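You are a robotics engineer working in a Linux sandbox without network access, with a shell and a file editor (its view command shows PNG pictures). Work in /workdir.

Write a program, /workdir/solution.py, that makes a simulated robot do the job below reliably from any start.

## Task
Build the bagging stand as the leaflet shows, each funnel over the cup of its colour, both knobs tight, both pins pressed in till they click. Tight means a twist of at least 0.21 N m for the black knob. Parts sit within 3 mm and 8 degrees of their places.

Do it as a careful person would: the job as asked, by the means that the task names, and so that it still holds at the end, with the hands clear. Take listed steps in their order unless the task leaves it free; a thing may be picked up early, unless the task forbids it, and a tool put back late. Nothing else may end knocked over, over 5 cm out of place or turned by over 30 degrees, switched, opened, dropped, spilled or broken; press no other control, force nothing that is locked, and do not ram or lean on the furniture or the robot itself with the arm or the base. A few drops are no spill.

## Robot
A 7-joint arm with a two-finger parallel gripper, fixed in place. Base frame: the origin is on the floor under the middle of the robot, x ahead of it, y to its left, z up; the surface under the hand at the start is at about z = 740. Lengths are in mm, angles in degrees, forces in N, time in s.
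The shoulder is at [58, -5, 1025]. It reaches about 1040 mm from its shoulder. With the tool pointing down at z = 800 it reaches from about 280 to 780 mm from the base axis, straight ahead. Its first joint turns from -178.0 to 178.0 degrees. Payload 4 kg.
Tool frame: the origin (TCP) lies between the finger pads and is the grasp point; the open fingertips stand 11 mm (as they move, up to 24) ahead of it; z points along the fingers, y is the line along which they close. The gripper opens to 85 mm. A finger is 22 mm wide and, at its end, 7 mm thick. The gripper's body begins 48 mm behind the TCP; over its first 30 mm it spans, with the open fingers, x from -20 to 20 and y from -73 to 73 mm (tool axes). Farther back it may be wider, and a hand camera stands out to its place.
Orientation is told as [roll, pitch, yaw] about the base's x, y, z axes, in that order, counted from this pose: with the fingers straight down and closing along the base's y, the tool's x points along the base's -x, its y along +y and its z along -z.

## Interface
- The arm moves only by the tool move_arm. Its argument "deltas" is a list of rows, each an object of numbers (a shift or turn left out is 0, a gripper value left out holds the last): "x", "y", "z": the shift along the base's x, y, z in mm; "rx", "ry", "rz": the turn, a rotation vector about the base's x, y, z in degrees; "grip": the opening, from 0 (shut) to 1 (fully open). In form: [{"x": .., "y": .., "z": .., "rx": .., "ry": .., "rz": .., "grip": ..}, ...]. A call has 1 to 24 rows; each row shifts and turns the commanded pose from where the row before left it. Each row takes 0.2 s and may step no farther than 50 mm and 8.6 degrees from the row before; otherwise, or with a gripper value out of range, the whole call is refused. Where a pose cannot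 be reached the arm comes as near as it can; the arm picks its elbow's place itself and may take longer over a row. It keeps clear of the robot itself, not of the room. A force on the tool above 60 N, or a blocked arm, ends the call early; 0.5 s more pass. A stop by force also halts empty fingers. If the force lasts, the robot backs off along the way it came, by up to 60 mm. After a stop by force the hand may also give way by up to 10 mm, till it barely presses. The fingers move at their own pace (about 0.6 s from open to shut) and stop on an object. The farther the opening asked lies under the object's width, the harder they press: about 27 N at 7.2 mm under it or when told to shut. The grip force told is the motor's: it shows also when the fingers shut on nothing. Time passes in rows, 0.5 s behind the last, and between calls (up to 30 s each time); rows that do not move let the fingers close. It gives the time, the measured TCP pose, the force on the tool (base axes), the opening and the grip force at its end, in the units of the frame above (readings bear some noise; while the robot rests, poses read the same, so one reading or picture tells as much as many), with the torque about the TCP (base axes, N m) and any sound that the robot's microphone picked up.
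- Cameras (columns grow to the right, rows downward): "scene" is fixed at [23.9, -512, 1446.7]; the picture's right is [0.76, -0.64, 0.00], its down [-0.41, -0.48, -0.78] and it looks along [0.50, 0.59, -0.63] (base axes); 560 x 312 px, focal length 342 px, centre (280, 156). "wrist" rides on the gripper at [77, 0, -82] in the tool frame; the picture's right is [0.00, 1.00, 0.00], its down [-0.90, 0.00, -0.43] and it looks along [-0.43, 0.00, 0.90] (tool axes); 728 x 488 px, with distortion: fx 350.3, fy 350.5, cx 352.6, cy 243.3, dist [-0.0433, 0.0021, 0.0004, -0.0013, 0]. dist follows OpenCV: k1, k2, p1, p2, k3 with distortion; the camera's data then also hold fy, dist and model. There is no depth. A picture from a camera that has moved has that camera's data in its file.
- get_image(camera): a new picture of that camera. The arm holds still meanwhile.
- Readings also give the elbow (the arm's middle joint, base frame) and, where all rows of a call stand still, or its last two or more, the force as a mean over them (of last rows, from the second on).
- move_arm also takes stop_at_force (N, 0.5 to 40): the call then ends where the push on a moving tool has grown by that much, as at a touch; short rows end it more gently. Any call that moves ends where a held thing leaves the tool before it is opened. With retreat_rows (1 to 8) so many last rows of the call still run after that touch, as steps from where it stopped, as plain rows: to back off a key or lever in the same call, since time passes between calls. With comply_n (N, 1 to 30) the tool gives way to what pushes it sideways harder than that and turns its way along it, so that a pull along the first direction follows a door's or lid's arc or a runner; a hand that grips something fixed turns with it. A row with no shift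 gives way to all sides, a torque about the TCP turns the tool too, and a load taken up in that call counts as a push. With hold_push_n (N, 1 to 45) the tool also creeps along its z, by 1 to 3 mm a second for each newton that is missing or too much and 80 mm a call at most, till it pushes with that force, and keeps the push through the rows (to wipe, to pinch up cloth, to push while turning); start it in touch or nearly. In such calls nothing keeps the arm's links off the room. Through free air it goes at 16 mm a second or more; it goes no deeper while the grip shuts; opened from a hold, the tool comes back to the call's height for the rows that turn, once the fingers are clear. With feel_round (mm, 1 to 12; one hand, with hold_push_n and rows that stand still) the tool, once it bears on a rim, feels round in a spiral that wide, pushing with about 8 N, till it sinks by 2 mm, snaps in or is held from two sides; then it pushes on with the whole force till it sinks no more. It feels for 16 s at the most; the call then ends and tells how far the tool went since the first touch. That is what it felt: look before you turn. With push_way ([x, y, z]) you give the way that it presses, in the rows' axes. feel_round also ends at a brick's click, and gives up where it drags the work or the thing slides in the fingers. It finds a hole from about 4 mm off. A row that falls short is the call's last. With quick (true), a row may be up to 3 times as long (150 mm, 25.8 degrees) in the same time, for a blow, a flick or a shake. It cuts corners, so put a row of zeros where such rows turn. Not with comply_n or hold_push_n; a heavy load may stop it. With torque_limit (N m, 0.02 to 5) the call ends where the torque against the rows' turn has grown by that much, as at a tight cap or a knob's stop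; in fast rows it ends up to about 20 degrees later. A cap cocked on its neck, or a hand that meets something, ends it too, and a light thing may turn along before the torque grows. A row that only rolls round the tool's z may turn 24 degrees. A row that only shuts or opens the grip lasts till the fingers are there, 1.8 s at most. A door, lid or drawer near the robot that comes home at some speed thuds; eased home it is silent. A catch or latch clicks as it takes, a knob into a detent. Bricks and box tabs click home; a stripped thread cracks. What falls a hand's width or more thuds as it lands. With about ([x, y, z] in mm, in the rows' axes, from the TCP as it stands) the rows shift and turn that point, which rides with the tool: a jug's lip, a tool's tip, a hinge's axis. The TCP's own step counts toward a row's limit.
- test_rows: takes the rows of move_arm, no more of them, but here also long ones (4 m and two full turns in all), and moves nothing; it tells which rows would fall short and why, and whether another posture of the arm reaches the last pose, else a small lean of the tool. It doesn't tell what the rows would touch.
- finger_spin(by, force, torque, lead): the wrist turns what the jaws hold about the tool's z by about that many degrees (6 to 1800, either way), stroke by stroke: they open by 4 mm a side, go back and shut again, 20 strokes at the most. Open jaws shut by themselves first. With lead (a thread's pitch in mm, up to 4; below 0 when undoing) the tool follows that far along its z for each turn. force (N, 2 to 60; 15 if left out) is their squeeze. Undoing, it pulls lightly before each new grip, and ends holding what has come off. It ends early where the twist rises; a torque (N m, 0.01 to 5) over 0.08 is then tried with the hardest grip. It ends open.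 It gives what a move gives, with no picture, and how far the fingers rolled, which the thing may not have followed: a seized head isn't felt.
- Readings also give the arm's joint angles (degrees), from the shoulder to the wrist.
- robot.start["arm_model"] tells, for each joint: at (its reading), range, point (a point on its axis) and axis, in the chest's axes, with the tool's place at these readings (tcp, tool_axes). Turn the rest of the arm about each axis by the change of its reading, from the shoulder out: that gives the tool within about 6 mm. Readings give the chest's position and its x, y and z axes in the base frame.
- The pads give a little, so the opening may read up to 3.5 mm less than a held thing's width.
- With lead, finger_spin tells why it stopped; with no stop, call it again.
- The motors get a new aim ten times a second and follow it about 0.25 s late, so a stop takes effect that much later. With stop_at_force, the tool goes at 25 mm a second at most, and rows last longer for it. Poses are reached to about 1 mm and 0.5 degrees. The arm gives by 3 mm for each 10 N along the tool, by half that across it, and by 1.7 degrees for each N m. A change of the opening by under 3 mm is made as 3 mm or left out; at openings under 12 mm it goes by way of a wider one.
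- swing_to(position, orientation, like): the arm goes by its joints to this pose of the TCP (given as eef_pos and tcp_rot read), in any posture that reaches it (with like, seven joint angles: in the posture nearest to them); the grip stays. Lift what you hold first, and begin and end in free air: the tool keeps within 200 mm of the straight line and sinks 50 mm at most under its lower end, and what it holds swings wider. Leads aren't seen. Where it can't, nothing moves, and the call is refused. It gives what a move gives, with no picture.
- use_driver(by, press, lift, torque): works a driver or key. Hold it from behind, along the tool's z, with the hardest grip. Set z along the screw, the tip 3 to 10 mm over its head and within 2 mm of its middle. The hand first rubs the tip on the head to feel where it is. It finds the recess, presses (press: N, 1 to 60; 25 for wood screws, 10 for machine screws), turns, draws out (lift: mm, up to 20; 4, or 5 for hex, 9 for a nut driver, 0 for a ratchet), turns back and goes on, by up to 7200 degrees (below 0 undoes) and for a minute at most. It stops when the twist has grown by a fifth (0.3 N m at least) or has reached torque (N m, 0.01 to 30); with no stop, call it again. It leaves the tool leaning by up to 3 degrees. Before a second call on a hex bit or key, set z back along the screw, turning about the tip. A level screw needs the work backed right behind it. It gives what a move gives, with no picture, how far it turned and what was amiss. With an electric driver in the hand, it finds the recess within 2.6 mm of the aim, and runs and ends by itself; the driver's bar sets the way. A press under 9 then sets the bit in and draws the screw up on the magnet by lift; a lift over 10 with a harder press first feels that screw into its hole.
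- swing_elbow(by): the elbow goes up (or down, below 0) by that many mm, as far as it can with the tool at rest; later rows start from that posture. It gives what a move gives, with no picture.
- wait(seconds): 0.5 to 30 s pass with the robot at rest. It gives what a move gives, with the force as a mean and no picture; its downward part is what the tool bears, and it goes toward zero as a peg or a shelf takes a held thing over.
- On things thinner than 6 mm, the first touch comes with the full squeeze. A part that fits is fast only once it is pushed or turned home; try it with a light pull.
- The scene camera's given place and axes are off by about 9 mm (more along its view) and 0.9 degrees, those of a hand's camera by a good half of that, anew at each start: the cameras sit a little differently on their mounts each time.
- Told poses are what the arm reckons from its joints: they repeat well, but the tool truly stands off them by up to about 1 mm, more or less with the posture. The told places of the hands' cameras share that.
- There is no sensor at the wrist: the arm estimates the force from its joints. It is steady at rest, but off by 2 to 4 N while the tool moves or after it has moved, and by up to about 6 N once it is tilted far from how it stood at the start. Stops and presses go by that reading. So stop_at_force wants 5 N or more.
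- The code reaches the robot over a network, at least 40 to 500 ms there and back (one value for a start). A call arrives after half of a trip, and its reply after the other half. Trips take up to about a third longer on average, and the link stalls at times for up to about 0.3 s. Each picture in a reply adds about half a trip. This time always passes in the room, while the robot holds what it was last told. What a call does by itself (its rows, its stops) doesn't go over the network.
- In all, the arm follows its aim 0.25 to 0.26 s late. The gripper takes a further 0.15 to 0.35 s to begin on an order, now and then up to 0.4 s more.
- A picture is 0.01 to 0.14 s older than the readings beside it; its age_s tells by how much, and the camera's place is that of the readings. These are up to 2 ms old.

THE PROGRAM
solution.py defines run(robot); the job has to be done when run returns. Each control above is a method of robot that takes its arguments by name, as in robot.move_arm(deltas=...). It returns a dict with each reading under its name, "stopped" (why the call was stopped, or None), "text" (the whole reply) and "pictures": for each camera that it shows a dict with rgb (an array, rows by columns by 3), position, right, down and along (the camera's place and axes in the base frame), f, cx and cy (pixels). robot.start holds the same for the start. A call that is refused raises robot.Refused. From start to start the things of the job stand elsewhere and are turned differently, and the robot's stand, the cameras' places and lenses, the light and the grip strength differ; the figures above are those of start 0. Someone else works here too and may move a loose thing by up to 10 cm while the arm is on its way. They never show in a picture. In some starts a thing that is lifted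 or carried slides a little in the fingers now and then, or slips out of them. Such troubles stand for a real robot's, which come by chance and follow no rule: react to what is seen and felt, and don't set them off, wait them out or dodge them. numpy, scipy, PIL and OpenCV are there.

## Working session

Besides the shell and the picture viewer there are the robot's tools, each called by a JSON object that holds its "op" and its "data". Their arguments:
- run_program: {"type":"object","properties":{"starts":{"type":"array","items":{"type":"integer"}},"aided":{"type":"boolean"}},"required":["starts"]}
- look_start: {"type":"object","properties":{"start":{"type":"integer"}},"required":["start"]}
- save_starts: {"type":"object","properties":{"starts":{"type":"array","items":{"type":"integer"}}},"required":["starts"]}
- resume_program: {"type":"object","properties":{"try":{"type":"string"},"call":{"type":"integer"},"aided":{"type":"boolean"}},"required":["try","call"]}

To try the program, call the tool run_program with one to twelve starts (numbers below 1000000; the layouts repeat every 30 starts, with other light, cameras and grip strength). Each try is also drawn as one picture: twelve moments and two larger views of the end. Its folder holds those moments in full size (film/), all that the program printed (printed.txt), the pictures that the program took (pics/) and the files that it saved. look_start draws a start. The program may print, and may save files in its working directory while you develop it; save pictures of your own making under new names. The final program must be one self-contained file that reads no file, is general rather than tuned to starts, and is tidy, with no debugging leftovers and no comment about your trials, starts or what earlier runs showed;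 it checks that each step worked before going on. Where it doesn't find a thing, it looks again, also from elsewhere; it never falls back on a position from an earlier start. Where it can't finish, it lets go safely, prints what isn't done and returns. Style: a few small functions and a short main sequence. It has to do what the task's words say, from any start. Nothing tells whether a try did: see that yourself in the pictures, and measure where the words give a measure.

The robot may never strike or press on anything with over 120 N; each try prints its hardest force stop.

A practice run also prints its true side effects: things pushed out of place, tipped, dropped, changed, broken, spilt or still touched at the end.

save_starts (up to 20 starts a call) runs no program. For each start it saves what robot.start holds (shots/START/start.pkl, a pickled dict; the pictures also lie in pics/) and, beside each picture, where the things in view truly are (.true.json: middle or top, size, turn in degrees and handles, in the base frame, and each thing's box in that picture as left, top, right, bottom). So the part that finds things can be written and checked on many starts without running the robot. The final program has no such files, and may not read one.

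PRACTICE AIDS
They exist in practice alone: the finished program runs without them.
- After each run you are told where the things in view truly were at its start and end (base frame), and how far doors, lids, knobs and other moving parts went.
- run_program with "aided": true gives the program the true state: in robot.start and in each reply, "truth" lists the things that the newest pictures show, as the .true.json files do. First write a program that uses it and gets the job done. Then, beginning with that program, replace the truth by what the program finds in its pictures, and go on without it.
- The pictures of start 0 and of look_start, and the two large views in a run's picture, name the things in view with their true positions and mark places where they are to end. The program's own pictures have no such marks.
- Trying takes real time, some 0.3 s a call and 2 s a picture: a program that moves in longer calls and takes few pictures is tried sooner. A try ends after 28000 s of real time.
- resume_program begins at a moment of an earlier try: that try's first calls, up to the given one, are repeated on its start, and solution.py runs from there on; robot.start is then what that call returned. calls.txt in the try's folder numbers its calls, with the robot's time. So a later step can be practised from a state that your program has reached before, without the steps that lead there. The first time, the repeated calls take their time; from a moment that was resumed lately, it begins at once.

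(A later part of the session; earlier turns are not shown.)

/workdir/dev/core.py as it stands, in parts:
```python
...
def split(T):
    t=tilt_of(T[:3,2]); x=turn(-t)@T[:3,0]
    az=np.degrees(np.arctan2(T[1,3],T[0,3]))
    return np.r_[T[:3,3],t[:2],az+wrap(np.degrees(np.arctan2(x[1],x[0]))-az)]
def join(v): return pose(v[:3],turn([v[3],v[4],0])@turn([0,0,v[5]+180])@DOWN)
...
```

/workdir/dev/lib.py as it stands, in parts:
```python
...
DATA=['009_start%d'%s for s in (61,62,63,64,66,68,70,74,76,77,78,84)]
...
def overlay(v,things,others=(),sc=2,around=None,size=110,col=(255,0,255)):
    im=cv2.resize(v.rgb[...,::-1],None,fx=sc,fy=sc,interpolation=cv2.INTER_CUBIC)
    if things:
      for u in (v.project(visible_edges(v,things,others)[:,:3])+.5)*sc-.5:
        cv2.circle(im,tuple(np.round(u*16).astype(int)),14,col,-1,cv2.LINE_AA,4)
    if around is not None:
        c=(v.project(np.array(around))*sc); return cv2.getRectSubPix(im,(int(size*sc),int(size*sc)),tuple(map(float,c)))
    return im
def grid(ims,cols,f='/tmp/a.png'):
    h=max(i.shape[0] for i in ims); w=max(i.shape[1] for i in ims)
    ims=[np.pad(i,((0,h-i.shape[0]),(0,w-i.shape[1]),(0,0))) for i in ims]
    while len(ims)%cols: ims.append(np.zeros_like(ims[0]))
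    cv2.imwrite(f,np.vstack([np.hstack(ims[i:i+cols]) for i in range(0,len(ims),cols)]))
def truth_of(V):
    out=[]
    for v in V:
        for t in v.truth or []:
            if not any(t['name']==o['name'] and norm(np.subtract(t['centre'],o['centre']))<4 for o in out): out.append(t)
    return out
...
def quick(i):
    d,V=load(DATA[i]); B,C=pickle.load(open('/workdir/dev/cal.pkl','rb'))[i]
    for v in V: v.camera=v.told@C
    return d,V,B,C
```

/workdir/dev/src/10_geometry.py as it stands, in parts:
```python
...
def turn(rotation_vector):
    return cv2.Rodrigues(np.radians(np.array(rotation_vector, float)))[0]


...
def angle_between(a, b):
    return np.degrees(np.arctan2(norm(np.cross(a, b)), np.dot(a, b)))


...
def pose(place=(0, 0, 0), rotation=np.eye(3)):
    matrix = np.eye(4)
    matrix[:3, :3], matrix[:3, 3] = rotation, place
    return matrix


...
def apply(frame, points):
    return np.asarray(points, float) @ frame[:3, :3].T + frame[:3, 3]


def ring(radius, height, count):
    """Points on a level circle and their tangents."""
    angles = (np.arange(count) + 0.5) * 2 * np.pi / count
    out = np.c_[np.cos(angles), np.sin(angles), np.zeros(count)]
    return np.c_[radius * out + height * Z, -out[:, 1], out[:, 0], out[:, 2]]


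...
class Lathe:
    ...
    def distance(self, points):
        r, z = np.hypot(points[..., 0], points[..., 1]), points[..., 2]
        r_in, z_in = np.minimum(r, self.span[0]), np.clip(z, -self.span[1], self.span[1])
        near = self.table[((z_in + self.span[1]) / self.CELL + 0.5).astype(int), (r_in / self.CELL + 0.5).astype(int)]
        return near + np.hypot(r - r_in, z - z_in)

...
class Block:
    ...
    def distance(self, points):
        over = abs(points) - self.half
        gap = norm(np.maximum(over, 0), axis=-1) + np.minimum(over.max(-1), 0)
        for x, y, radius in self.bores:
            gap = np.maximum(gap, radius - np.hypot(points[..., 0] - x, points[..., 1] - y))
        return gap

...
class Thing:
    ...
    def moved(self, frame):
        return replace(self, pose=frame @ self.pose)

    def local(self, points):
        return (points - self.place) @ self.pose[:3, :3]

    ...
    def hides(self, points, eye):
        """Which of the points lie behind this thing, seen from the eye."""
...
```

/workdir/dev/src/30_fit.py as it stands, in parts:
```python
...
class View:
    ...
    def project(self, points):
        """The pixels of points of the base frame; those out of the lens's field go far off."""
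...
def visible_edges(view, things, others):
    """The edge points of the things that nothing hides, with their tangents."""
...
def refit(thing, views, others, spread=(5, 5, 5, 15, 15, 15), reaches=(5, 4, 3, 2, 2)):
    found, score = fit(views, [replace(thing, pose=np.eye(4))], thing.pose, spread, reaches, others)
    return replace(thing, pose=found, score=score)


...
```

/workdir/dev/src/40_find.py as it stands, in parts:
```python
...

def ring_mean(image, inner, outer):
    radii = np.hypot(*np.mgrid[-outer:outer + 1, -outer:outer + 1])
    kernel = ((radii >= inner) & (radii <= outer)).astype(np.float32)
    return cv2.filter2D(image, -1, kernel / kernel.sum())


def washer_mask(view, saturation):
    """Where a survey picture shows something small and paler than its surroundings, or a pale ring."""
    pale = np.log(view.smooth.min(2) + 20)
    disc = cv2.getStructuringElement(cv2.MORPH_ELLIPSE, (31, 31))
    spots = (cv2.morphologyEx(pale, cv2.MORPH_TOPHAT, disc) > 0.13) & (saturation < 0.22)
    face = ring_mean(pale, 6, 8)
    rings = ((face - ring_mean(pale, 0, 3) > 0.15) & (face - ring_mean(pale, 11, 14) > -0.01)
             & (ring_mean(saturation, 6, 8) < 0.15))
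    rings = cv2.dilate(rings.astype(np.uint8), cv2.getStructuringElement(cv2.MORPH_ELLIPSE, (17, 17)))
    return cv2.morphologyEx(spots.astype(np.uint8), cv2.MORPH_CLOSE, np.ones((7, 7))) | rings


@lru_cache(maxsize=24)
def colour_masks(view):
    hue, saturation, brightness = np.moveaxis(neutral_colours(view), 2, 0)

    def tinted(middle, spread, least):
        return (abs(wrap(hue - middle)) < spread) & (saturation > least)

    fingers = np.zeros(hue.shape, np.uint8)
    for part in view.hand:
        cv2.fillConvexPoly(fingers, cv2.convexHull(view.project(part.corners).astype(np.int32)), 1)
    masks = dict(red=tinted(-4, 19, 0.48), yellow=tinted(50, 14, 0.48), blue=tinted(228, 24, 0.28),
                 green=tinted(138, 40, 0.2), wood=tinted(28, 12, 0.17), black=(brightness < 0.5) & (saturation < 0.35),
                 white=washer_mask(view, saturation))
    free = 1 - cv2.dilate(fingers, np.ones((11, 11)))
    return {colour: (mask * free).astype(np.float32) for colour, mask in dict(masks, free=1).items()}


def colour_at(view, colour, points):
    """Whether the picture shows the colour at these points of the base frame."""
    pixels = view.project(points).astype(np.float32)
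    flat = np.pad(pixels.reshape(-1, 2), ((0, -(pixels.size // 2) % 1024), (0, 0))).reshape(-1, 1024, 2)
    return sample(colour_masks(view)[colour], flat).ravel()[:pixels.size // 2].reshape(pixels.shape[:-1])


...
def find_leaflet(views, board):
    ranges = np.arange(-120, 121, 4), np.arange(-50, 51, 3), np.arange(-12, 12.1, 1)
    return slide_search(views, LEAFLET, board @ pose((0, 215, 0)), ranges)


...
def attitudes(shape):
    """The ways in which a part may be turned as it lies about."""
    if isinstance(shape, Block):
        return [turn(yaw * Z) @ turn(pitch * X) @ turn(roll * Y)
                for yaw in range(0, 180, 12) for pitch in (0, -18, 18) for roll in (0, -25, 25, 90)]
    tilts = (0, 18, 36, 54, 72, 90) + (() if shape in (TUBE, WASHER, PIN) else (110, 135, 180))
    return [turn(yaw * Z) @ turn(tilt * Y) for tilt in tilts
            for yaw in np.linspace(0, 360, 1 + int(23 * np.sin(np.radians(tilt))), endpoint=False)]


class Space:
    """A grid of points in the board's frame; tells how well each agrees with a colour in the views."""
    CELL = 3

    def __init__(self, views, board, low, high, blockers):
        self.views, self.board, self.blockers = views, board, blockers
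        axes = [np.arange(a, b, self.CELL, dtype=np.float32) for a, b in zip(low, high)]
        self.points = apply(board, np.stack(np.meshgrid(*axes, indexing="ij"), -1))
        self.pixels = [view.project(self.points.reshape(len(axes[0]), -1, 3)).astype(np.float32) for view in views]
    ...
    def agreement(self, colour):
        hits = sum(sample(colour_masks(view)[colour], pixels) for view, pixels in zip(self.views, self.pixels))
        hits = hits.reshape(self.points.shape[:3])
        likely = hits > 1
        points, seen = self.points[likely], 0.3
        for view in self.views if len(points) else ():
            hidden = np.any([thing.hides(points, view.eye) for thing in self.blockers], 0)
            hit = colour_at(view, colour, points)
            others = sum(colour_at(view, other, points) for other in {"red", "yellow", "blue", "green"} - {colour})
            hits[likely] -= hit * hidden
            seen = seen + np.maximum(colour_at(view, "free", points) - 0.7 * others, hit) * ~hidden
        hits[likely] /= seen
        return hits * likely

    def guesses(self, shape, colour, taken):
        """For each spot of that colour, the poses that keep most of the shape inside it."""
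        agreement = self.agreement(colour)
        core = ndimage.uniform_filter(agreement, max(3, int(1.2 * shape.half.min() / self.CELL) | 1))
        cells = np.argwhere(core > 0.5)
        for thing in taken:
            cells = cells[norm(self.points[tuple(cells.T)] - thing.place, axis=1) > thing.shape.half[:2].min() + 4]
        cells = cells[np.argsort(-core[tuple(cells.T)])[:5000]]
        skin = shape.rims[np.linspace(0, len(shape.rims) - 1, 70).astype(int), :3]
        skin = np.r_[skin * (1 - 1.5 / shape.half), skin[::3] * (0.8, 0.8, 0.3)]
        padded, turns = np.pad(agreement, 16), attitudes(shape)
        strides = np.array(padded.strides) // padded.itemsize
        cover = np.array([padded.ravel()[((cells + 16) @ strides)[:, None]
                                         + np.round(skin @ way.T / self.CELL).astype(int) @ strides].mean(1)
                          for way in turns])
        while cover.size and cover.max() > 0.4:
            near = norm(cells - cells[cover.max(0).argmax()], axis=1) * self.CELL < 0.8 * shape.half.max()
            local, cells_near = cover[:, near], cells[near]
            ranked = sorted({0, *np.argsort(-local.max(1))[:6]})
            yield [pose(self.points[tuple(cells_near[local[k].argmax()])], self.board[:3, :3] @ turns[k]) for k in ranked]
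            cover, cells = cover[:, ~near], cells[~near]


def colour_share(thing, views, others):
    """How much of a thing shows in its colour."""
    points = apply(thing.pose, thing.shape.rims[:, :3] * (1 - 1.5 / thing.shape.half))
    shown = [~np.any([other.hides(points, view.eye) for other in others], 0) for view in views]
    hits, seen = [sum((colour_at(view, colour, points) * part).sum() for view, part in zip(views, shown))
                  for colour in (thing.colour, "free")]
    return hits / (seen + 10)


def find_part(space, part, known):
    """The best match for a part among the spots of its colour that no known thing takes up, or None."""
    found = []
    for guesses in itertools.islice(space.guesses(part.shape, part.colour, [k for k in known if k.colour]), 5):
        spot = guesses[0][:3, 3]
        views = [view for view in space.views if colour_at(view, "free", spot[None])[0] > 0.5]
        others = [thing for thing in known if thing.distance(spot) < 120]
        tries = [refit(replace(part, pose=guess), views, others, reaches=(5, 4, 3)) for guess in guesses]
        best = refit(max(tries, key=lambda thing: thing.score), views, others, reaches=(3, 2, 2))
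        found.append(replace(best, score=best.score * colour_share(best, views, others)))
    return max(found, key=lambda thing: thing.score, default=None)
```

```bash
cd /workdir && cat > dev/evalfind.py <<'E'
exec(open('/workdir/dev/lib.py').read())
import sys
def kit():
    P=[Thing(c+' '+n,s,np.eye(4),c) for c in ('blue','yellow','red') for n,s in (('funnel',FUNNEL),('cup',CUP))]
    return P+[Thing('keeper',KEEPER,np.eye(4),'yellow')]+[Thing(n,s,np.eye(4),c) for n,s,c in (('tube',TUBE,'green'),('knob',KNOB,'black'),('washer',WASHER,'white')) for _ in (0,1)]
def same(part,t):
    w=part.name.split(); return all(k in t['name'] for k in w) and not(w[-1]=='funnel' and 'bridge' in t['name'])
for i in map(int,sys.argv[1:]):
    d,V,B,C=quick(i); S=[v for v in V if v.tag=='survey']; T=truth_of(V); t0=time.time()
    L,_=find_leaflet(S[-4:],B); blockers=[BEHIND_LEAFLET.moved(L),BASE.moved(B)]
    sp=Space(S,B,(-550,-230,0),(520,460,96),blockers); t1=time.time()
    known=[t.moved(B) for t in LANDMARKS]+[blockers[0]]; out=[]; ims=[]
    for p in kit():
        f=find_part(sp,p,known)
        if f is None: out.append(p.name+' NONE'); continue
        known.append(f); t=min([t for t in T if same(p,t)],key=lambda t:norm(t['centre']-f.place))
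        e=norm(t['centre']-f.place); tl=angle_between(f.pose[:3,2],Z); dt=min(abs(tl-t['tilt']),abs(180-tl-t['tilt']) if p.shape in(TUBE,WASHER,KEEPER) else 99)
        bad=e>3 or dt>6
        out.append(f"{p.name[:1]+p.name.split()[-1][:3]}:{f.score:.2f}"+(f"[BAD e{e:.0f} tilt {tl:.0f}/{t['tilt']}]" if bad else ''))
        if bad:
            for v in sorted(S,key=lambda v:norm(v.eye-t['centre']))[:2]:
                im=overlay(v,[f],sc=3,around=t['centre'],size=80); m=cv2.getRectSubPix(cv2.resize(colour_masks(v)[p.colour]*255,None,fx=3,fy=3).astype(np.uint8),(240,240),tuple(map(float,v.project(np.array(t['centre']))*3)))
                ims+=[im,np.dstack([m]*3)]
    print(DATA[i],len(S),' '.join(out),round(t1-t0),round(time.time()-t1),flush=True)
    if ims: grid(ims,4,f'/tmp/bad{i}.png')
E
rm -f /tmp/bad*.png; export OMP_NUM_THREADS=1 OPENBLAS_NUM_THREADS=1; (python dev/evalfind.py 0 1 2 3 4 5 > /tmp/o1 2>&1 & python dev/evalfind.py 6 7 8 9 10 11 > /tmp/o2 2>&1; wait); cat /tmp/o1 /tmp/o2
```

```text
009_start61 8 bfun:0.84[BAD e4 tilt 0/0] bcup:0.74[BAD e3 tilt 0/0] yfun:0.74[BAD e4 tilt 0/0] ycup:0.90[BAD e3 tilt 179/0] rfun:0.76[BAD e4 tilt 0/0] rcup:0.69[BAD e3 tilt 0/0] kkee:0.65 ttub:0.79 ttub:0.75 kkno:0.73 kkno:0.72 wwas:0.51[BAD e400 tilt 81/0] wwas:0.44[BAD e438 tilt 81/0] 3 14
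009_start62 8 bfun:0.69 bcup:0.75 yfun:0.69 ycup:0.90[BAD e1 tilt 179/0] rfun:0.72 rcup:0.55 kkee:0.82 ttub:0.75 ttub:0.63 kkno:0.84 kkno:0.84 wwas:0.51[BAD e317 tilt 81/47] wwas:0.49[BAD e403 tilt 81/47] 3 13
009_start63 8 bfun:0.72 bcup:0.71[BAD e1 tilt 164/17] yfun:0.64 ycup:0.80 rfun:0.72 rcup:0.78[BAD e1 tilt 180/0] kkee:0.79 ttub:0.78 ttub:0.76 kkno:0.87 kkno:0.84 wwas:0.87 wwas:0.42[BAD e325 tilt 91/0] 3 13
009_start64 6 bfun:0.66[BAD e3 tilt 71/71] bcup:0.29[BAD e381 tilt 140/0] yfun:0.63[BAD e3 tilt 70/71] ycup:0.61[BAD e3 tilt 179/0] rfun:0.58 rcup:0.29[BAD e194 tilt 37/0] kkee:0.43[BAD e2 tilt 97/0] ttub:0.67 ttub:0.64 kkno:0.66 kkno:0.55[BAD e5 tilt 23/45] wwas:0.70[BAD e3 tilt 9/0] wwas:0.26[BAD e234 tilt 22/0] 3 10
009_start66 7 bfun:0.81 bcup:0.72 yfun:0.78 ycup:0.71[BAD e3 tilt 1/0] rfun:0.80 rcup:0.70[BAD e3 tilt 164/17] kkee:0.26[BAD e720 tilt 10/0] ttub:0.81 ttub:0.79 kkno:0.75 kkno:0.83[BAD e3 tilt 0/0] wwas:0.39[BAD e76 tilt 7/33] wwas:0.35[BAD e94 tilt 33/33] 3 12
009_start68 7 bfun:0.55 bcup:0.64 yfun:0.64 ycup:0.76[BAD e3 tilt 178/0] rfun:0.58 rcup:0.36[BAD e3 tilt 177/0] kkee:0.60[BAD e4 tilt 13/14] ttub:0.53 ttub:0.44 kkno:0.78 kkno:0.71[BAD e3 tilt 2/0] wwas:0.33[BAD e439 tilt 66/0] wwas:0.50[BAD e228 tilt 75/0] 3 12
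009_start70 8 bfun:0.59 bcup:0.46 yfun:0.61 ycup:0.84[BAD e1 tilt 179/0] rfun:0.57 rcup:0.50 kkee:0.66 ttub:0.60 ttub:0.57 kkno:0.77 kkno:0.66 wwas:0.58[BAD e290 tilt 82/44] wwas:0.47[BAD e319 tilt 90/44] 3 11
009_start74 8 bfun:0.74[BAD e4 tilt 71/71] bcup:0.71 yfun:0.75 ycup:0.80[BAD e3 tilt 179/0] rfun:0.70 rcup:0.65 kkee:0.82 ttub:0.62 ttub:0.62 kkno:0.79 kkno:0.67 wwas:0.52[BAD e369 tilt 81/0] wwas:0.45[BAD e288 tilt 81/0] 3 14
009_start76 8 bfun:0.64 bcup:0.66[BAD e1 tilt 179/0] yfun:0.65 ycup:0.50 rfun:0.50 rcup:0.54 kkee:0.75 ttub:0.64 ttub:0.56 kkno:0.48[BAD e12 tilt 7/49] kkno:0.40[BAD e2 tilt 107/51] wwas:0.55[BAD e277 tilt 82/0] wwas:0.57[BAD e383 tilt 81/0] 3 13
009_start77 7 bfun:0.77 bcup:0.77 yfun:0.76 ycup:0.77 rfun:0.75 rcup:0.63 kkee:0.76 ttub:0.74 ttub:0.74 kkno:0.83 kkno:0.81 wwas:0.87 wwas:0.34[BAD e253 tilt 22/0] 3 11
009_start78 6 bfun:0.63 bcup:0.36[BAD e369 tilt 145/0] yfun:0.16[BAD e203 tilt 135/0] ycup:0.61[BAD e3 tilt 1/0] rfun:0.65 rcup:0.24[BAD e388 tilt 133/18] kkee:0.69[BAD e3 tilt 105/90] ttub:0.75 ttub:0.70 kkno:0.79 kkno:0.75 wwas:0.26[BAD e100 tilt 48/44] wwas:0.53[BAD e96 tilt 78/44] 3 10
009_start84 8 bfun:0.74 bcup:0.64 yfun:0.72 ycup:0.44[BAD e1 tilt 177/0] rfun:0.71 rcup:0.55 kkee:0.17[BAD e459 tilt 15/0] ttub:0.74 ttub:0.47 kkno:0.73 kkno:0.68 wwas:0.71 wwas:0.52[BAD e265 tilt 82/0] 3 12
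```

```bash
cd /workdir && cat > /tmp/t.py <<'E'
exec(open('/workdir/dev/lib.py').read())
ims=[]
for i in (0,1,3,4,6,10):
    d,V,B,C=quick(i); S=[v for v in V if v.tag=='survey']
    for t in [t for t in truth_of(V) if 'washer' in t['name']]:
        c=np.array(t['centre'])
        for v in sorted([v for v in S if colour_at(v,'free',c[None])[0]>.5],key=lambda v:norm(v.eye-c))[:2]:
            im=overlay(v,[],sc=3,around=c,size=60); m=cv2.getRectSubPix(cv2.resize(colour_masks(v)['white']*255,None,fx=3,fy=3).astype(np.uint8),(180,180),tuple(map(float,v.project(c)*3)))
            ims+=[im,np.dstack([m]*3)]
grid(ims,8)
E
python /tmp/t.py
```

```text
(no output)
```

View /tmp/a.png

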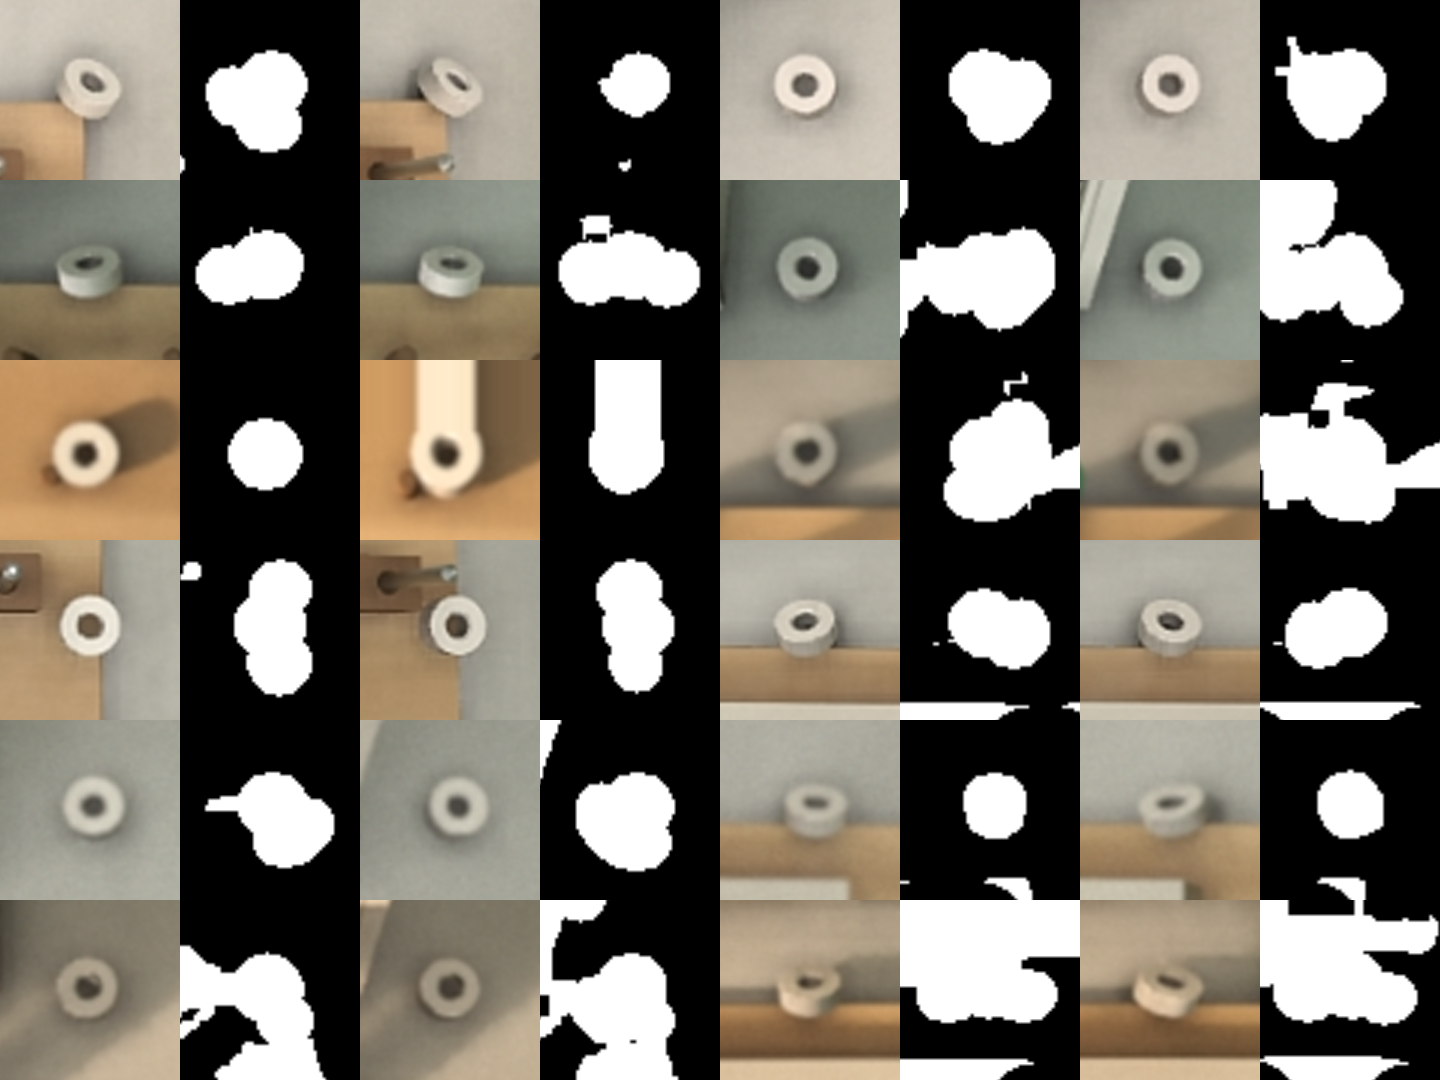

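```bash
cd /workdir && python - <<'E'
f='/workdir/dev/src/40_find.py'; s=open(f).read()
a=s.index('def washer_mask'); b=s.index('@lru_cache(maxsize=24)')
s=s[:a]+'''def disc(radius):
    return cv2.getStructuringElement(cv2.MORPH_ELLIPSE, (2 * radius + 1, 2 * radius + 1))


def washer_mask(saturation, brightness):
    """A white washer may look like the table; what marks it is a dark spot in a pale ring."""
    shade = np.log(brightness + 0.1)
    spots = cv2.GaussianBlur(cv2.morphologyEx(shade, cv2.MORPH_BLACKHAT, disc(7)), (0, 0), 1.5)
    face = cv2.morphologyEx(shade, cv2.MORPH_CLOSE, disc(7))
    middles = (spots > 0.18) & (spots == cv2.dilate(spots, disc(5)))
    middles &= (ring_mean(saturation, 6, 8) < 0.2) & (ring_mean(spots, 6, 8) < 0.4 * spots) & (face > -0.6)
    return cv2.dilate(middles.astype(np.uint8), disc(10))


'''+s[b:]
s=s.replace('white=washer_mask(view, saturation))','white=washer_mask(saturation, brightness))')
s=s.replace('''    tilts = (0, 18, 36, 54, 72, 90) + (() if shape in (TUBE, WASHER, PIN) else (110, 135, 180))
''','''    if shape is WASHER:
        return [np.eye(3)] + [turn(yaw * Z) @ turn(42 * Y) for yaw in range(0, 360, 45)]
    tilts = (0, 18, 36, 54, 72, 90) + (() if shape in (TUBE, PIN) else (110, 135, 180))
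''')
s=s.replace('''cells = cells[norm(self.points[tuple(cells.T)] - thing.place, axis=1) > thing.shape.half[:2].min() + 4]''','''cells = cells[(abs(thing.local(self.points[tuple(cells.T)])) > thing.shape.half + 3).any(1)]''')
s=s.replace('[:6]})','[:8]})')
s=s.replace('''best = refit(max(tries, key=lambda thing: thing.score), views, others, reaches=(3, 2, 2))''','''best = refit(max(tries, key=lambda thing: evidence(thing, views, others)), views, others, reaches=(3, 2, 2))''')
s=s.replace('''def find_part(''','''def evidence(thing, views, others):
    """How much of the pictures a fitted thing explains: edges that show count for it, the others against it."""
    return (thing.score - 0.3) * sum(len(visible_edges(view, [thing], others)) for view in views)


def find_part(''')
open(f,'w').write(s)
f='/workdir/dev/evalfind.py'; s=open(f).read()
s=s.replace("bad=e>3 or dt>6","bad=e>5 or dt>6 and not(p.shape is KEEPER and t['tilt']>80 and abs(tl-90)<8)").replace("+[blockers[0]];","+[blockers[0],Thing('bridge',BRIDGE,B@pose((0,-100,25)),'x')];")
open(f,'w').write(s)
E
cat > dev/ef.sh <<'E'
cd /workdir; rm -f /tmp/bad*.png; export OMP_NUM_THREADS=1 OPENBLAS_NUM_THREADS=1; (python dev/evalfind.py 0 1 2 3 4 5 > /tmp/o1 2>&1 & python dev/evalfind.py 6 7 8 9 10 11 > /tmp/o2 2>&1; wait); cat /tmp/o1 /tmp/o2
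E
bash dev/ef.sh
```

```text
009_start61 8 bfun:0.84 bcup:0.74 yfun:0.74 ycup:0.84 rfun:0.76 rcup:0.69 kkee:0.66 ttub:0.79 ttub:0.75 kkno:0.73 kkno:0.72 wwas:0.73 wwas:0.43[BAD e81 tilt 52/34] 3 13
009_start62 8 bfun:0.69 bcup:0.75 yfun:0.69 ycup:0.79 rfun:0.72 rcup:0.55 kkee:0.82 ttub:0.75 ttub:0.63 kkno:0.84 kkno:0.84 wwas:0.82 wwas:0.56[BAD e111 tilt 72/47] 3 13
009_start63 8 bfun:0.72 bcup:0.65 yfun:0.64 ycup:0.80 rfun:0.72 rcup:0.74 kkee:0.79 ttub:0.78 ttub:0.76 kkno:0.87 kkno:0.84 wwas:0.33[BAD e298 tilt 55/0] wwas:0.33[BAD e324 tilt 58/0] 3 11
009_start64 6 bfun:0.66 bcup:0.27[BAD e370 tilt 137/0] yfun:0.63 ycup:0.60 rfun:0.58 rcup:0.29[BAD e194 tilt 37/0] kkee:0.72 ttub:0.67 ttub:0.64 kkno:0.67 kkno:0.55[BAD e5 tilt 23/45] wwas:0.50[BAD e332 tilt 71/0] wwas:0.37[BAD e335 tilt 69/0] 2 10
009_start66 7 bfun:0.81 bcup:0.72 yfun:0.77 ycup:0.71 rfun:0.80 rcup:0.69[BAD e3 tilt 164/17] kkee:0.51 ttub:0.81 ttub:0.79 kkno:0.83 kkno:0.75 wwas:0.78 wwas:0.52[BAD e150 tilt 66/33] 2 11
009_start68 7 bfun:0.55 bcup:0.61 yfun:0.64 ycup:0.67 rfun:0.58 rcup:0.36[BAD e3 tilt 177/0] kkee:0.60 ttub:0.53 ttub:0.44 kkno:0.78 kkno:0.71 wwas:0.41[BAD e95 tilt 47/0] wwas:0.70 3 11
009_start70 8 bfun:0.59 bcup:0.46 yfun:0.61 ycup:0.70 rfun:0.58 rcup:0.48 kkee:0.66 ttub:0.60 ttub:0.57 kkno:0.77 kkno:0.65 wwas:0.42[BAD e99 tilt 68/44] wwas:0.40[BAD e88 tilt 69/44] 3 10
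009_start74 8 bfun:0.74 bcup:0.71 yfun:0.75 ycup:0.72 rfun:0.70 rcup:0.65 kkee:0.82 ttub:0.62 ttub:0.61 kkno:0.79 kkno:0.67 wwas:0.35[BAD e66 tilt 52/0] wwas:0.62 3 12
009_start76 8 bfun:0.64 bcup:0.63 yfun:0.65 ycup:0.50 rfun:0.50 rcup:0.49 kkee:0.74 ttub:0.64 ttub:0.56 kkno:0.47[BAD e7 tilt 132/49] kkno:0.40[BAD e2 tilt 107/51] wwas:0.39[BAD e8 tilt 41/0] wwas:0.30[BAD e19 tilt 54/0] 3 12
009_start77 7 bfun:0.77 bcup:0.77 yfun:0.76 ycup:0.69 rfun:0.75 rcup:0.63 kkee:0.76 ttub:0.74 ttub:0.74 kkno:0.83 kkno:0.81 wwas:0.37[BAD e153 tilt 56/0] wwas:0.37[BAD e147 tilt 58/0] 3 11
009_start78 6 bfun:0.63 bcup:0.36[BAD e369 tilt 145/0] yfun:0.20[BAD e194 tilt 177/0] ycup:0.54[BAD e38 tilt 16/0] rfun:0.65 rcup:0.57 kkee:0.69[BAD e3 tilt 105/90] ttub:0.75 ttub:0.70 kkno:0.79 kkno:0.75 wwas:0.59 wwas:0.32[BAD e97 tilt 62/44] 2 9
009_start84 8 bfun:0.74 bcup:0.64 yfun:0.72 ycup:0.45 rfun:0.71 rcup:0.55 kkee:0.24[BAD e446 tilt 91/0] ttub:0.74 ttub:0.47 kkno:0.73 kkno:0.68 wwas:0.69 wwas:0.44[BAD e348 tilt 59/0] 3 13
```

```bash
cd /workdir && cat > /tmp/t.py <<'E'
exec(open('/workdir/dev/lib.py').read())
ims=[]
for i,k,cs in ((2,4,['white']),(11,4,['yellow','black']),(8,4,['black','white']),(5,3,['red'])):
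    d,V,B,C=quick(i); S=[v for v in V if v.tag=='survey']; v=S[k] if i!=5 else S[0]
    im=v.rgb[...,::-1].copy()
    for c,col in zip(cs,[(255,0,255),(255,255,0)]):
        m=colour_masks(v)[c].astype(np.uint8); cv2.drawContours(im,cv2.findContours(m,cv2.RETR_LIST,cv2.CHAIN_APPROX_NONE)[0],-1,col,1)
    ims.append(im)
grid(ims,2)
E
python /tmp/t.py
```

```text
(no output)
```

View /tmp/a.png

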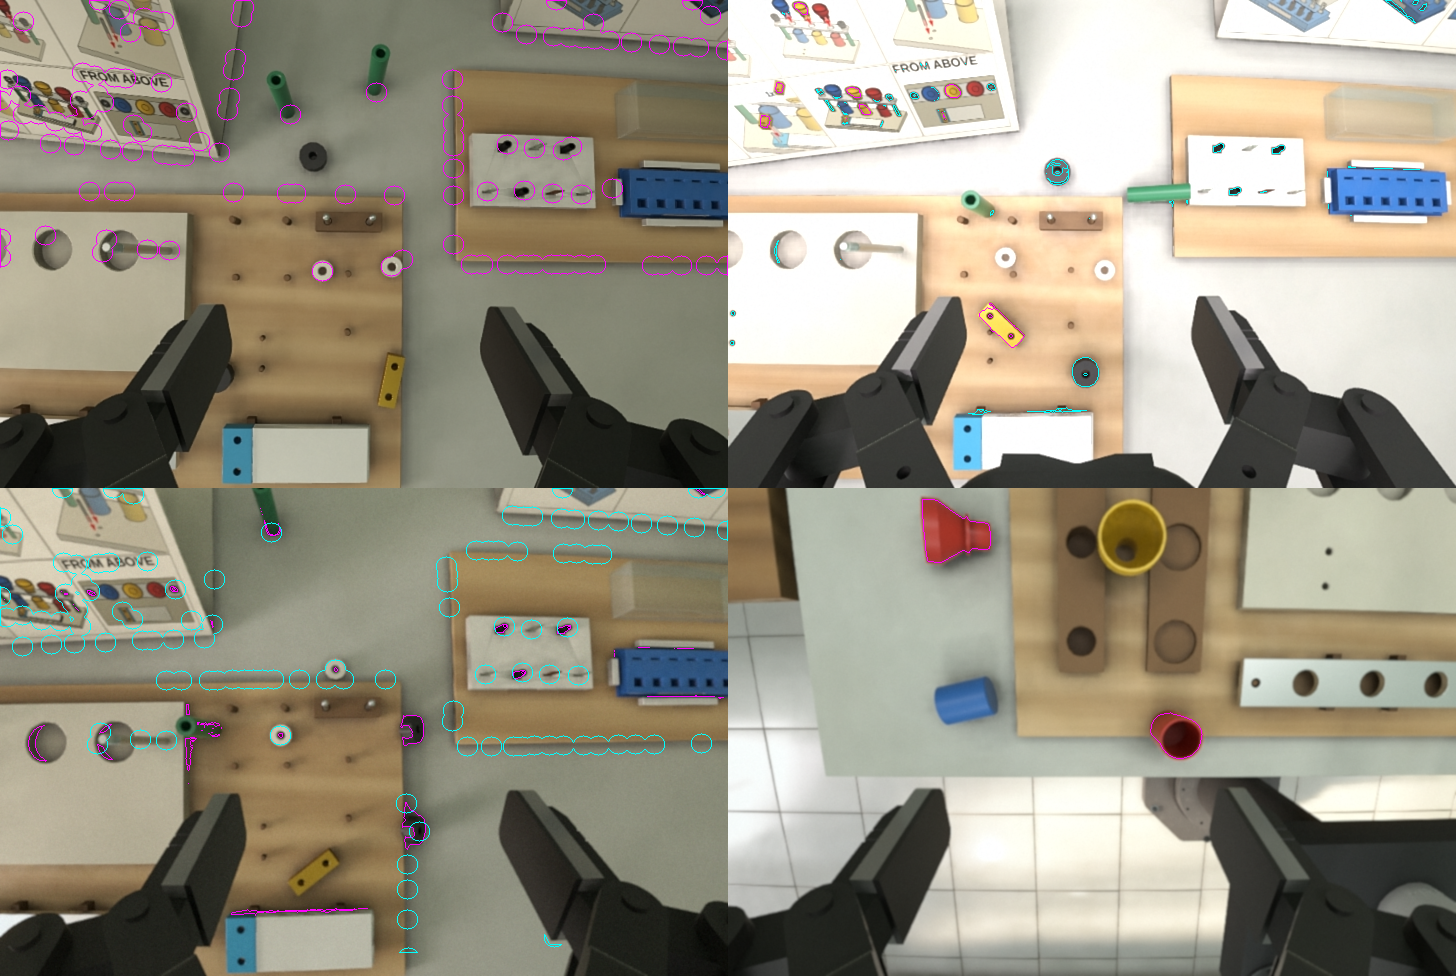

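```bash
cd /workdir && python - <<'E'
f='/workdir/dev/src/40_find.py'; s=open(f).read()
a=s.index('def ring_mean'); b=s.index('@lru_cache(maxsize=24)')
s=s[:a]+'''def disc(radius, inner=0):
    radii = np.hypot(*np.mgrid[-int(radius):int(radius) + 1, -int(radius):int(radius) + 1])
    return ((radii >= inner) & (radii <= radius)).astype(np.uint8)


def washer_mask(saturation, brightness, scale):
    """A white washer may look like the table; what marks it is a dark spot in a pale ring (scale: pixels per mm)."""
    shade, face = cv2.GaussianBlur(np.log(brightness + 0.1), (0, 0), scale), disc(8.2 * scale, 6.8 * scale)
    around = cv2.erode(shade, face)
    spots = (around - shade) * (around > -0.75) * (cv2.filter2D(saturation, -1, face / face.sum()) < 0.22)
    middles = (spots == cv2.dilate(spots, disc(6 * scale))) * np.clip((spots - 0.04) / 0.12, 0, 1)
    return cv2.dilate(middles, disc(11 * scale))


'''+s[b:]
s=s.replace('''black=(brightness < 0.5) & (saturation < 0.35),
                 white=washer_mask(saturation, brightness))''','''
                 black=np.clip((0.62 - brightness) / 0.2, 0, 1) * (saturation < 0.35),
                 white=washer_mask(saturation, brightness, view.focal[0] / (view.eye[2] - TABLE_Z - BOARD_TOP)))''').replace('wood=tinted(28, 12, 0.17), \n','wood=tinted(28, 12, 0.17),\n')
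s=s.replace('yellow=tinted(50, 14, 0.48)','yellow=tinted(50, 14, 0.48) | tinted(56, 12, 0.25)')
open(f,'w').write(s)
E
bash dev/ef.sh
```

```text
009_start61 8 bfun:0.84 bcup:0.74 yfun:0.74 ycup:0.84 rfun:0.76 rcup:0.69 kkee:0.67 ttub:0.79 ttub:0.75 kkno:0.72 kkno:0.71 wwas:0.73 wwas:0.72 3 12
009_start62 8 bfun:0.69 bcup:0.75 yfun:0.70 ycup:0.79 rfun:0.72 rcup:0.55 kkee:0.82 ttub:0.75 ttub:0.63 kkno:0.84 kkno:0.84 wwas:0.81 wwas:0.69 3 12
009_start63 8 bfun:0.72 bcup:0.65 yfun:0.64 ycup:0.80 rfun:0.72 rcup:0.74 kkee:0.79 ttub:0.78 ttub:0.76 kkno:0.87 kkno:0.83 wwas:0.74 wwas:0.66 3 11
009_start64 6 bfun:0.66 bcup:0.27[BAD e370 tilt 137/0] yfun:0.62 ycup:0.61 rfun:0.58 rcup:0.29[BAD e194 tilt 37/0] kkee:0.72 ttub:0.67 ttub:0.64 kkno:0.65 kkno:0.55[BAD e5 tilt 16/45] wwas:0.60[BAD e3 tilt 9/0] wwas:0.64[BAD e3 tilt 11/0] 3 10
009_start66 7 bfun:0.81 bcup:0.72 yfun:0.78 ycup:0.72 rfun:0.80 rcup:0.69[BAD e3 tilt 164/17] kkee:0.72 ttub:0.81 ttub:0.79 kkno:0.83 kkno:0.72 wwas:0.76 wwas:0.59[BAD e287 tilt 8/33] 3 10
009_start68 7 bfun:0.55 bcup:0.61 yfun:0.64 ycup:0.67 rfun:0.58 rcup:0.36[BAD e3 tilt 177/0] kkee:0.61 ttub:0.53 ttub:0.44 kkno:0.74 kkno:0.69 wwas:0.69 wwas:0.65 2 11
009_start70 8 bfun:0.59 bcup:0.46 yfun:0.62 ycup:0.70 rfun:0.58 rcup:0.48 kkee:0.67 ttub:0.60 ttub:0.57 kkno:0.78 kkno:0.65 wwas:0.72 wwas:0.69 3 10
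009_start74 8 bfun:0.74 bcup:0.71 yfun:0.75 ycup:0.72 rfun:0.70 rcup:0.65 kkee:0.82 ttub:0.62 ttub:0.61 kkno:0.78 kkno:0.67 wwas:0.73 wwas:0.64 3 12
009_start76 8 bfun:0.64 bcup:0.63 yfun:0.65 ycup:0.53 rfun:0.50 rcup:0.49 kkee:0.74 ttub:0.64 ttub:0.56 kkno:0.66 kkno:0.61 wwas:0.70 wwas:0.65 3 11
009_start77 7 bfun:0.77 bcup:0.77 yfun:0.76 ycup:0.69 rfun:0.75 rcup:0.63 kkee:0.76 ttub:0.74 ttub:0.74 kkno:0.82 kkno:0.81 wwas:0.74 wwas:0.53[BAD e7 tilt 7/0] 2 11
009_start78 6 bfun:0.63 bcup:0.36[BAD e369 tilt 145/0] yfun:0.25[BAD e200 tilt 173/0] ycup:0.58 rfun:0.65 rcup:0.57 kkee:0.75[BAD e6 tilt 105/90] ttub:0.75 ttub:0.70 kkno:0.79 kkno:0.75 wwas:0.72 wwas:0.53[BAD e1 tilt 50/44] 2 9
009_start84 8 bfun:0.74 bcup:0.64 yfun:0.72 ycup:0.53 rfun:0.71 rcup:0.55 kkee:0.19[BAD e462 tilt 29/0] ttub:0.74 ttub:0.47 kkno:0.77 kkno:0.69 wwas:0.63 wwas:0.69 3 12
```

```bash
cd /workdir && python - <<'E'
import cv2,numpy as np
ims=[cv2.imread(f'/tmp/bad{i}.png') for i in (4,11,9,5)]
cv2.imwrite('/tmp/a.png',np.vstack(ims))
E
```

```text
(no output)
```

View /tmp/a.png

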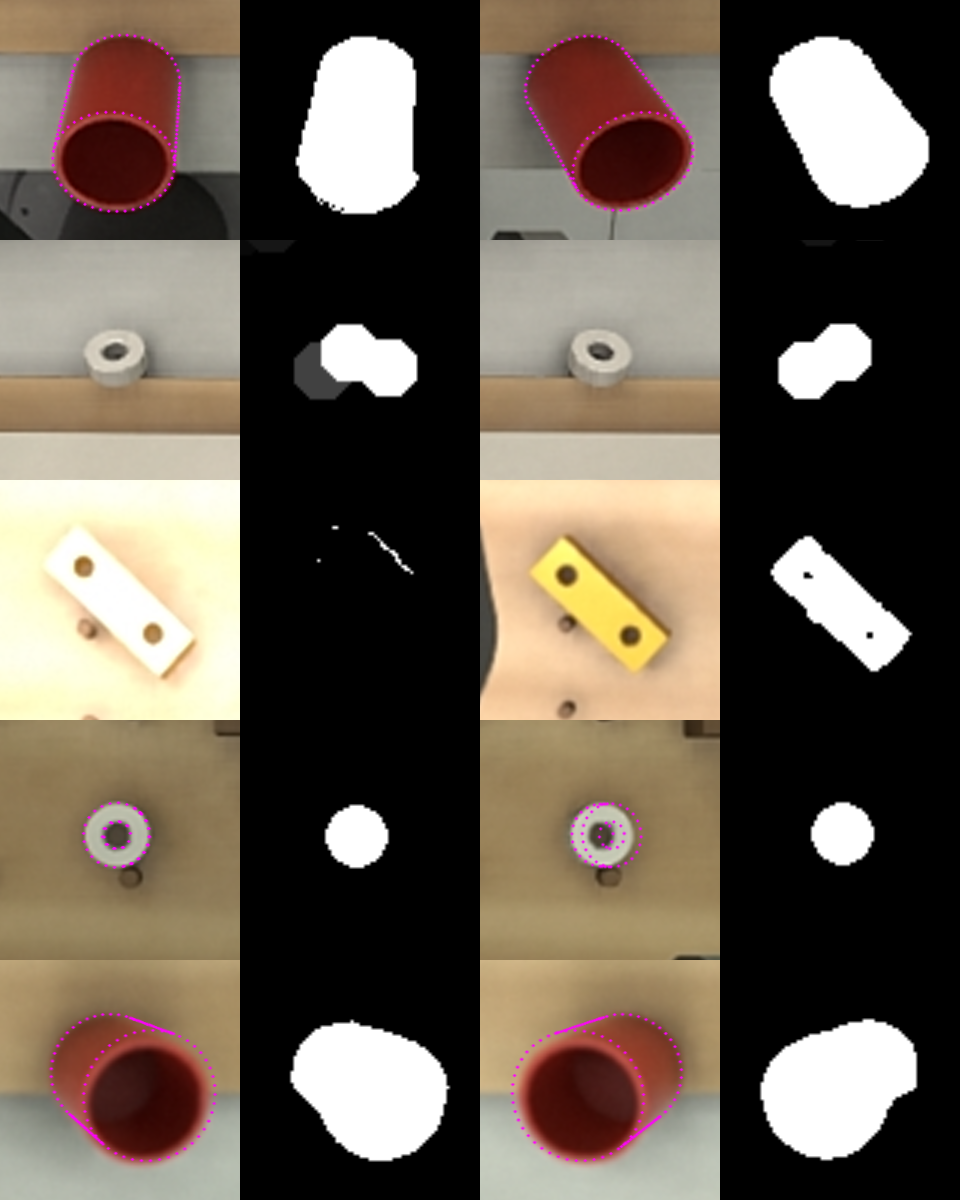

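```bash
cd /workdir && python - <<'E'
f='/workdir/dev/src/40_find.py'; s=open(f).read()
s=s.replace('cv2.dilate(spots, disc(6 * scale))','cv2.dilate(spots, disc(16 * scale))')
s=s.replace('''wood=tinted(28, 12, 0.17),
''','''wood=tinted(28, 12, 0.17), glare=view.smooth.min(2) > 250,
''')
s=s.replace('''            others = sum(colour_at(view, other, points) for other in {"red", "yellow", "blue", "green"} - {colour})
''','''            others = sum(colour_at(view, other, points) for other in masking(colour))
''')
s=s.replace('''class Space:''','''def masking(colour):
    """What may show in place of this colour where a thing of it is."""
    return {"red", "yellow", "blue", "green", "glare" if colour == "yellow" else colour} - {colour}


class Space:''')
a=s.index('def colour_share'); s=s[:a]+'''def colour_share(thing, views, others):
    """How much of a thing shows in its colour."""
    points, hits, seen = apply(thing.pose, thing.shape.rims[:, :3] * (1 - 1.5 / thing.shape.half)), 0, 10
    for view in views:
        shown = ~np.any([other.hides(points, view.eye) for other in others], 0)
        masked = sum(colour_at(view, other, points) for other in masking(thing.colour))
        hit = colour_at(view, thing.colour, points)
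        hits, seen = hits + hit @ shown, seen + np.maximum(colour_at(view, "free", points) - 0.7 * masked, hit) @ shown
    return hits / seen


def gap_under(thing, others):
    return min(other.distance(apply(thing.pose, thing.shape.rims[:, :3])).min() for other in others)


def evidence(thing, views, others):
    """How much of the pictures a fitted thing explains: edges that show count for it, the others against it."""
    likely = 0.8 if thing.pose[2, 2] < -0.5 else 1
    return likely * (thing.score - 0.25) * sum(len(visible_edges(view, [thing], others)) for view in views)


def best_fit(part, guesses, views, others):
    """Fits the part from each guess, set down on what is under it, and tries the best one end for end."""
    tries = []
    for guess in guesses:
        thing = replace(part, pose=guess)
        thing = thing.moved(pose(-np.clip(gap_under(thing, others), -8, 8) * Z))
        tries.append(refit(thing, views, others, reaches=(5, 4, 3)))
    best = max(tries, key=lambda thing: evidence(thing, views, others))
    ends = [refit(replace(best, pose=best.pose @ pose(rotation=turn(flip * X))), views, others, reaches=(3, 3, 2, 2))
            for flip in (0, 180)]
    return max(ends, key=lambda thing: evidence(thing, views, others))


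def find_part(space, part, known):
    """The best match for a part among the spots of its colour that no known thing takes up, or None."""
    found = []
    for guesses in itertools.islice(space.guesses(part.shape, part.colour, [k for k in known if k.colour]), 5):
        spot = guesses[0][:3, 3]
        views = [view for view in space.views if colour_at(view, "free", spot[None])[0] > 0.5]
        others = [thing for thing in known if thing.distance(spot) < 120]
        best = best_fit(part, guesses, views, others)
        resting = np.exp(-(max(abs(gap_under(best, others)) - 4, 0) / 6) ** 2)
        found.append(replace(best, score=best.score * resting * colour_share(best, views, others)))
    return max(found, key=lambda thing: thing.score, default=None)


'''
open(f,'w').write(s)
f='/workdir/dev/evalfind.py'; s=open(f).read()
s=s.replace("for t in LANDMARKS]","for t in [TABLE,*LANDMARKS]]").replace("bad=e>5 or dt>6","bad=e>5 or dt>12")
open(f,'w').write(s)
E
bash dev/ef.sh
```

```text
009_start61 8 bfun:0.84 bcup:0.74 yfun:0.74 ycup:0.84 rfun:0.75 rcup:0.74 kkee:0.67 ttub:0.78 ttub:0.74 kkno:0.72 kkno:0.72 wwas:0.74 wwas:0.74 3 16
009_start62 8 bfun:0.69 bcup:0.75 yfun:0.69 ycup:0.79 rfun:0.73 rcup:0.55 kkee:0.51[BAD e4 tilt 17/0] ttub:0.75 ttub:0.64 kkno:0.85 kkno:0.84 wwas:0.78 wwas:0.77 3 14
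009_start63 8 bfun:0.73 bcup:0.66 yfun:0.64 ycup:0.80 rfun:0.71 rcup:0.73 kkee:0.79 ttub:0.78 ttub:0.76 kkno:0.87 kkno:0.83 wwas:0.73 wwas:0.65 3 13
009_start64 6 bfun:0.65 bcup:0.30[BAD e378 tilt 142/0] yfun:0.62 ycup:0.62 rfun:0.59 rcup:0.29[BAD e194 tilt 38/0] kkee:0.72 ttub:0.67 ttub:0.61 kkno:0.65 kkno:0.56[BAD e5 tilt 17/45] wwas:0.60 wwas:0.47[BAD e2 tilt 30/0] 3 11
009_start66 7 bfun:0.81 bcup:0.72 yfun:0.78 ycup:0.72 rfun:0.80 rcup:0.62 kkee:0.72 ttub:0.80 ttub:0.77 kkno:0.82 kkno:0.72 wwas:0.64 wwas:0.80 2 12
009_start68 7 bfun:0.54 bcup:0.61 yfun:0.63 ycup:0.67 rfun:0.59 rcup:0.37 kkee:0.61 ttub:0.57 ttub:0.48 kkno:0.74 kkno:0.72 wwas:0.70 wwas:0.69 3 13
009_start70 8 bfun:0.57 bcup:0.47 yfun:0.62 ycup:0.70 rfun:0.58 rcup:0.48 kkee:0.67 ttub:0.60 ttub:0.58 kkno:0.78 kkno:0.65 wwas:0.72 wwas:0.71 3 12
009_start74 8 bfun:0.73 bcup:0.71 yfun:0.75 ycup:0.73 rfun:0.69 rcup:0.65 kkee:0.82 ttub:0.65 ttub:0.63 kkno:0.79 kkno:0.67 wwas:0.73 wwas:0.58 3 14
009_start76 8 bfun:0.64 bcup:0.63 yfun:0.65 ycup:0.49 rfun:0.50 rcup:0.49 kkee:0.74 ttub:0.57 ttub:0.57 kkno:0.66 kkno:0.62 wwas:0.74 wwas:0.70 3 14
009_start77 7 bfun:0.77 bcup:0.77 yfun:0.77 ycup:0.69 rfun:0.75 rcup:0.63 kkee:0.76 ttub:0.74 ttub:0.46[BAD e10 tilt 1/0] kkno:0.83 kkno:0.82 wwas:0.73 wwas:0.53[BAD e6 tilt 7/0] 3 12
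009_start78 6 bfun:0.64 bcup:0.33[BAD e372 tilt 34/0] yfun:0.18[BAD e193 tilt 175/0] ycup:0.27[BAD e15 tilt 12/0] rfun:0.65 rcup:0.58 kkee:0.73[BAD e3 tilt 76/90] ttub:0.75 ttub:0.70 kkno:0.79 kkno:0.75 wwas:0.76 wwas:0.49 2 10
009_start84 8 bfun:0.74 bcup:0.66 yfun:0.73 ycup:0.52 rfun:0.71 rcup:0.55 kkee:0.18[BAD e534 tilt 144/0] ttub:0.74 ttub:0.50 kkno:0.77 kkno:0.69 wwas:0.62 wwas:0.69 3 14
```

```bash
cd /workdir && python - <<'E'
f='/workdir/dev/src/40_find.py'; s=open(f).read()
s=s.replace('yellow=tinted(50, 14, 0.48) | tinted(56, 12, 0.25)','yellow=tinted(50, 14, 0.48)')
a=s.index('def best_fit'); b=s.index('def find_part')
s=s[:a]+'''def best_fit(part, guesses, views, others):
    """Fits the part from each guess, then tries the best one end for end, higher and lower."""
    def best_of(starts, reaches):
        tries = [refit(replace(part, pose=start), views, others, reaches=reaches) for start in starts]
        return max(tries, key=lambda thing: evidence(thing, views, others))

    best = best_of(guesses, (5, 4, 3))
    lifts = 0, 5, -5, -np.clip(gap_under(best, others), -12, 12)
    return best_of([pose(lift * Z) @ best.pose @ pose(rotation=turn(flip * X)) for lift in lifts for flip in (0, 180)],
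                   (4, 3, 2, 2))


'''+s[b:]
open(f,'w').write(s)
E
bash dev/ef.sh | sed 's/ [a-z]*:0\.[5-9][0-9]\b\([^[]\)/\1/g;s/ [a-z]*:0\.[5-9][0-9]\b\([^[]\)/\1/g'
```

```text
009_start61 8 ycup:0.84 ttub:0.76 wwas:0.74 3 23
009_start62 8 ycup:0.80 ttub:0.75 wwas:0.78 3 23
009_start63 8 ycup:0.80 ttub:0.78 wwas:0.74 3 21
009_start64 6 bcup:0.33[BAD e380 tilt 141/0] rcup:0.29[BAD e194 tilt 38/0] kkno:0.65 kkno:0.54[BAD e6 tilt 23/45] 3 18
009_start66 7 ycup:0.72 ttub:0.81 wwas:0.64 3 18
009_start68 7 ycup:0.67 rcup:0.42 ttub:0.45 wwas:0.69 3 19
009_start70 8 bcup:0.46 rcup:0.48 kkno:0.78 3 18
009_start74 8 ycup:0.74 ttub:0.62 wwas:0.73 wwas:0.64[BAD e255 tilt 76/0] 3 24
009_start76 8 ycup:0.40 ttub:0.59 wwas:0.74 3 23
009_start77 7 ycup:0.69 ttub:0.74 wwas:0.73 3 19
009_start78 6 bcup:0.32[BAD e372 tilt 33/0] yfun:0.24[BAD e195 tilt 177/0] kkee:0.69 kkno:0.75 3 15
009_start84 8 ycup:0.45 kkee:0.25[BAD e444 tilt 88/0] kkno:0.70 3 21
```

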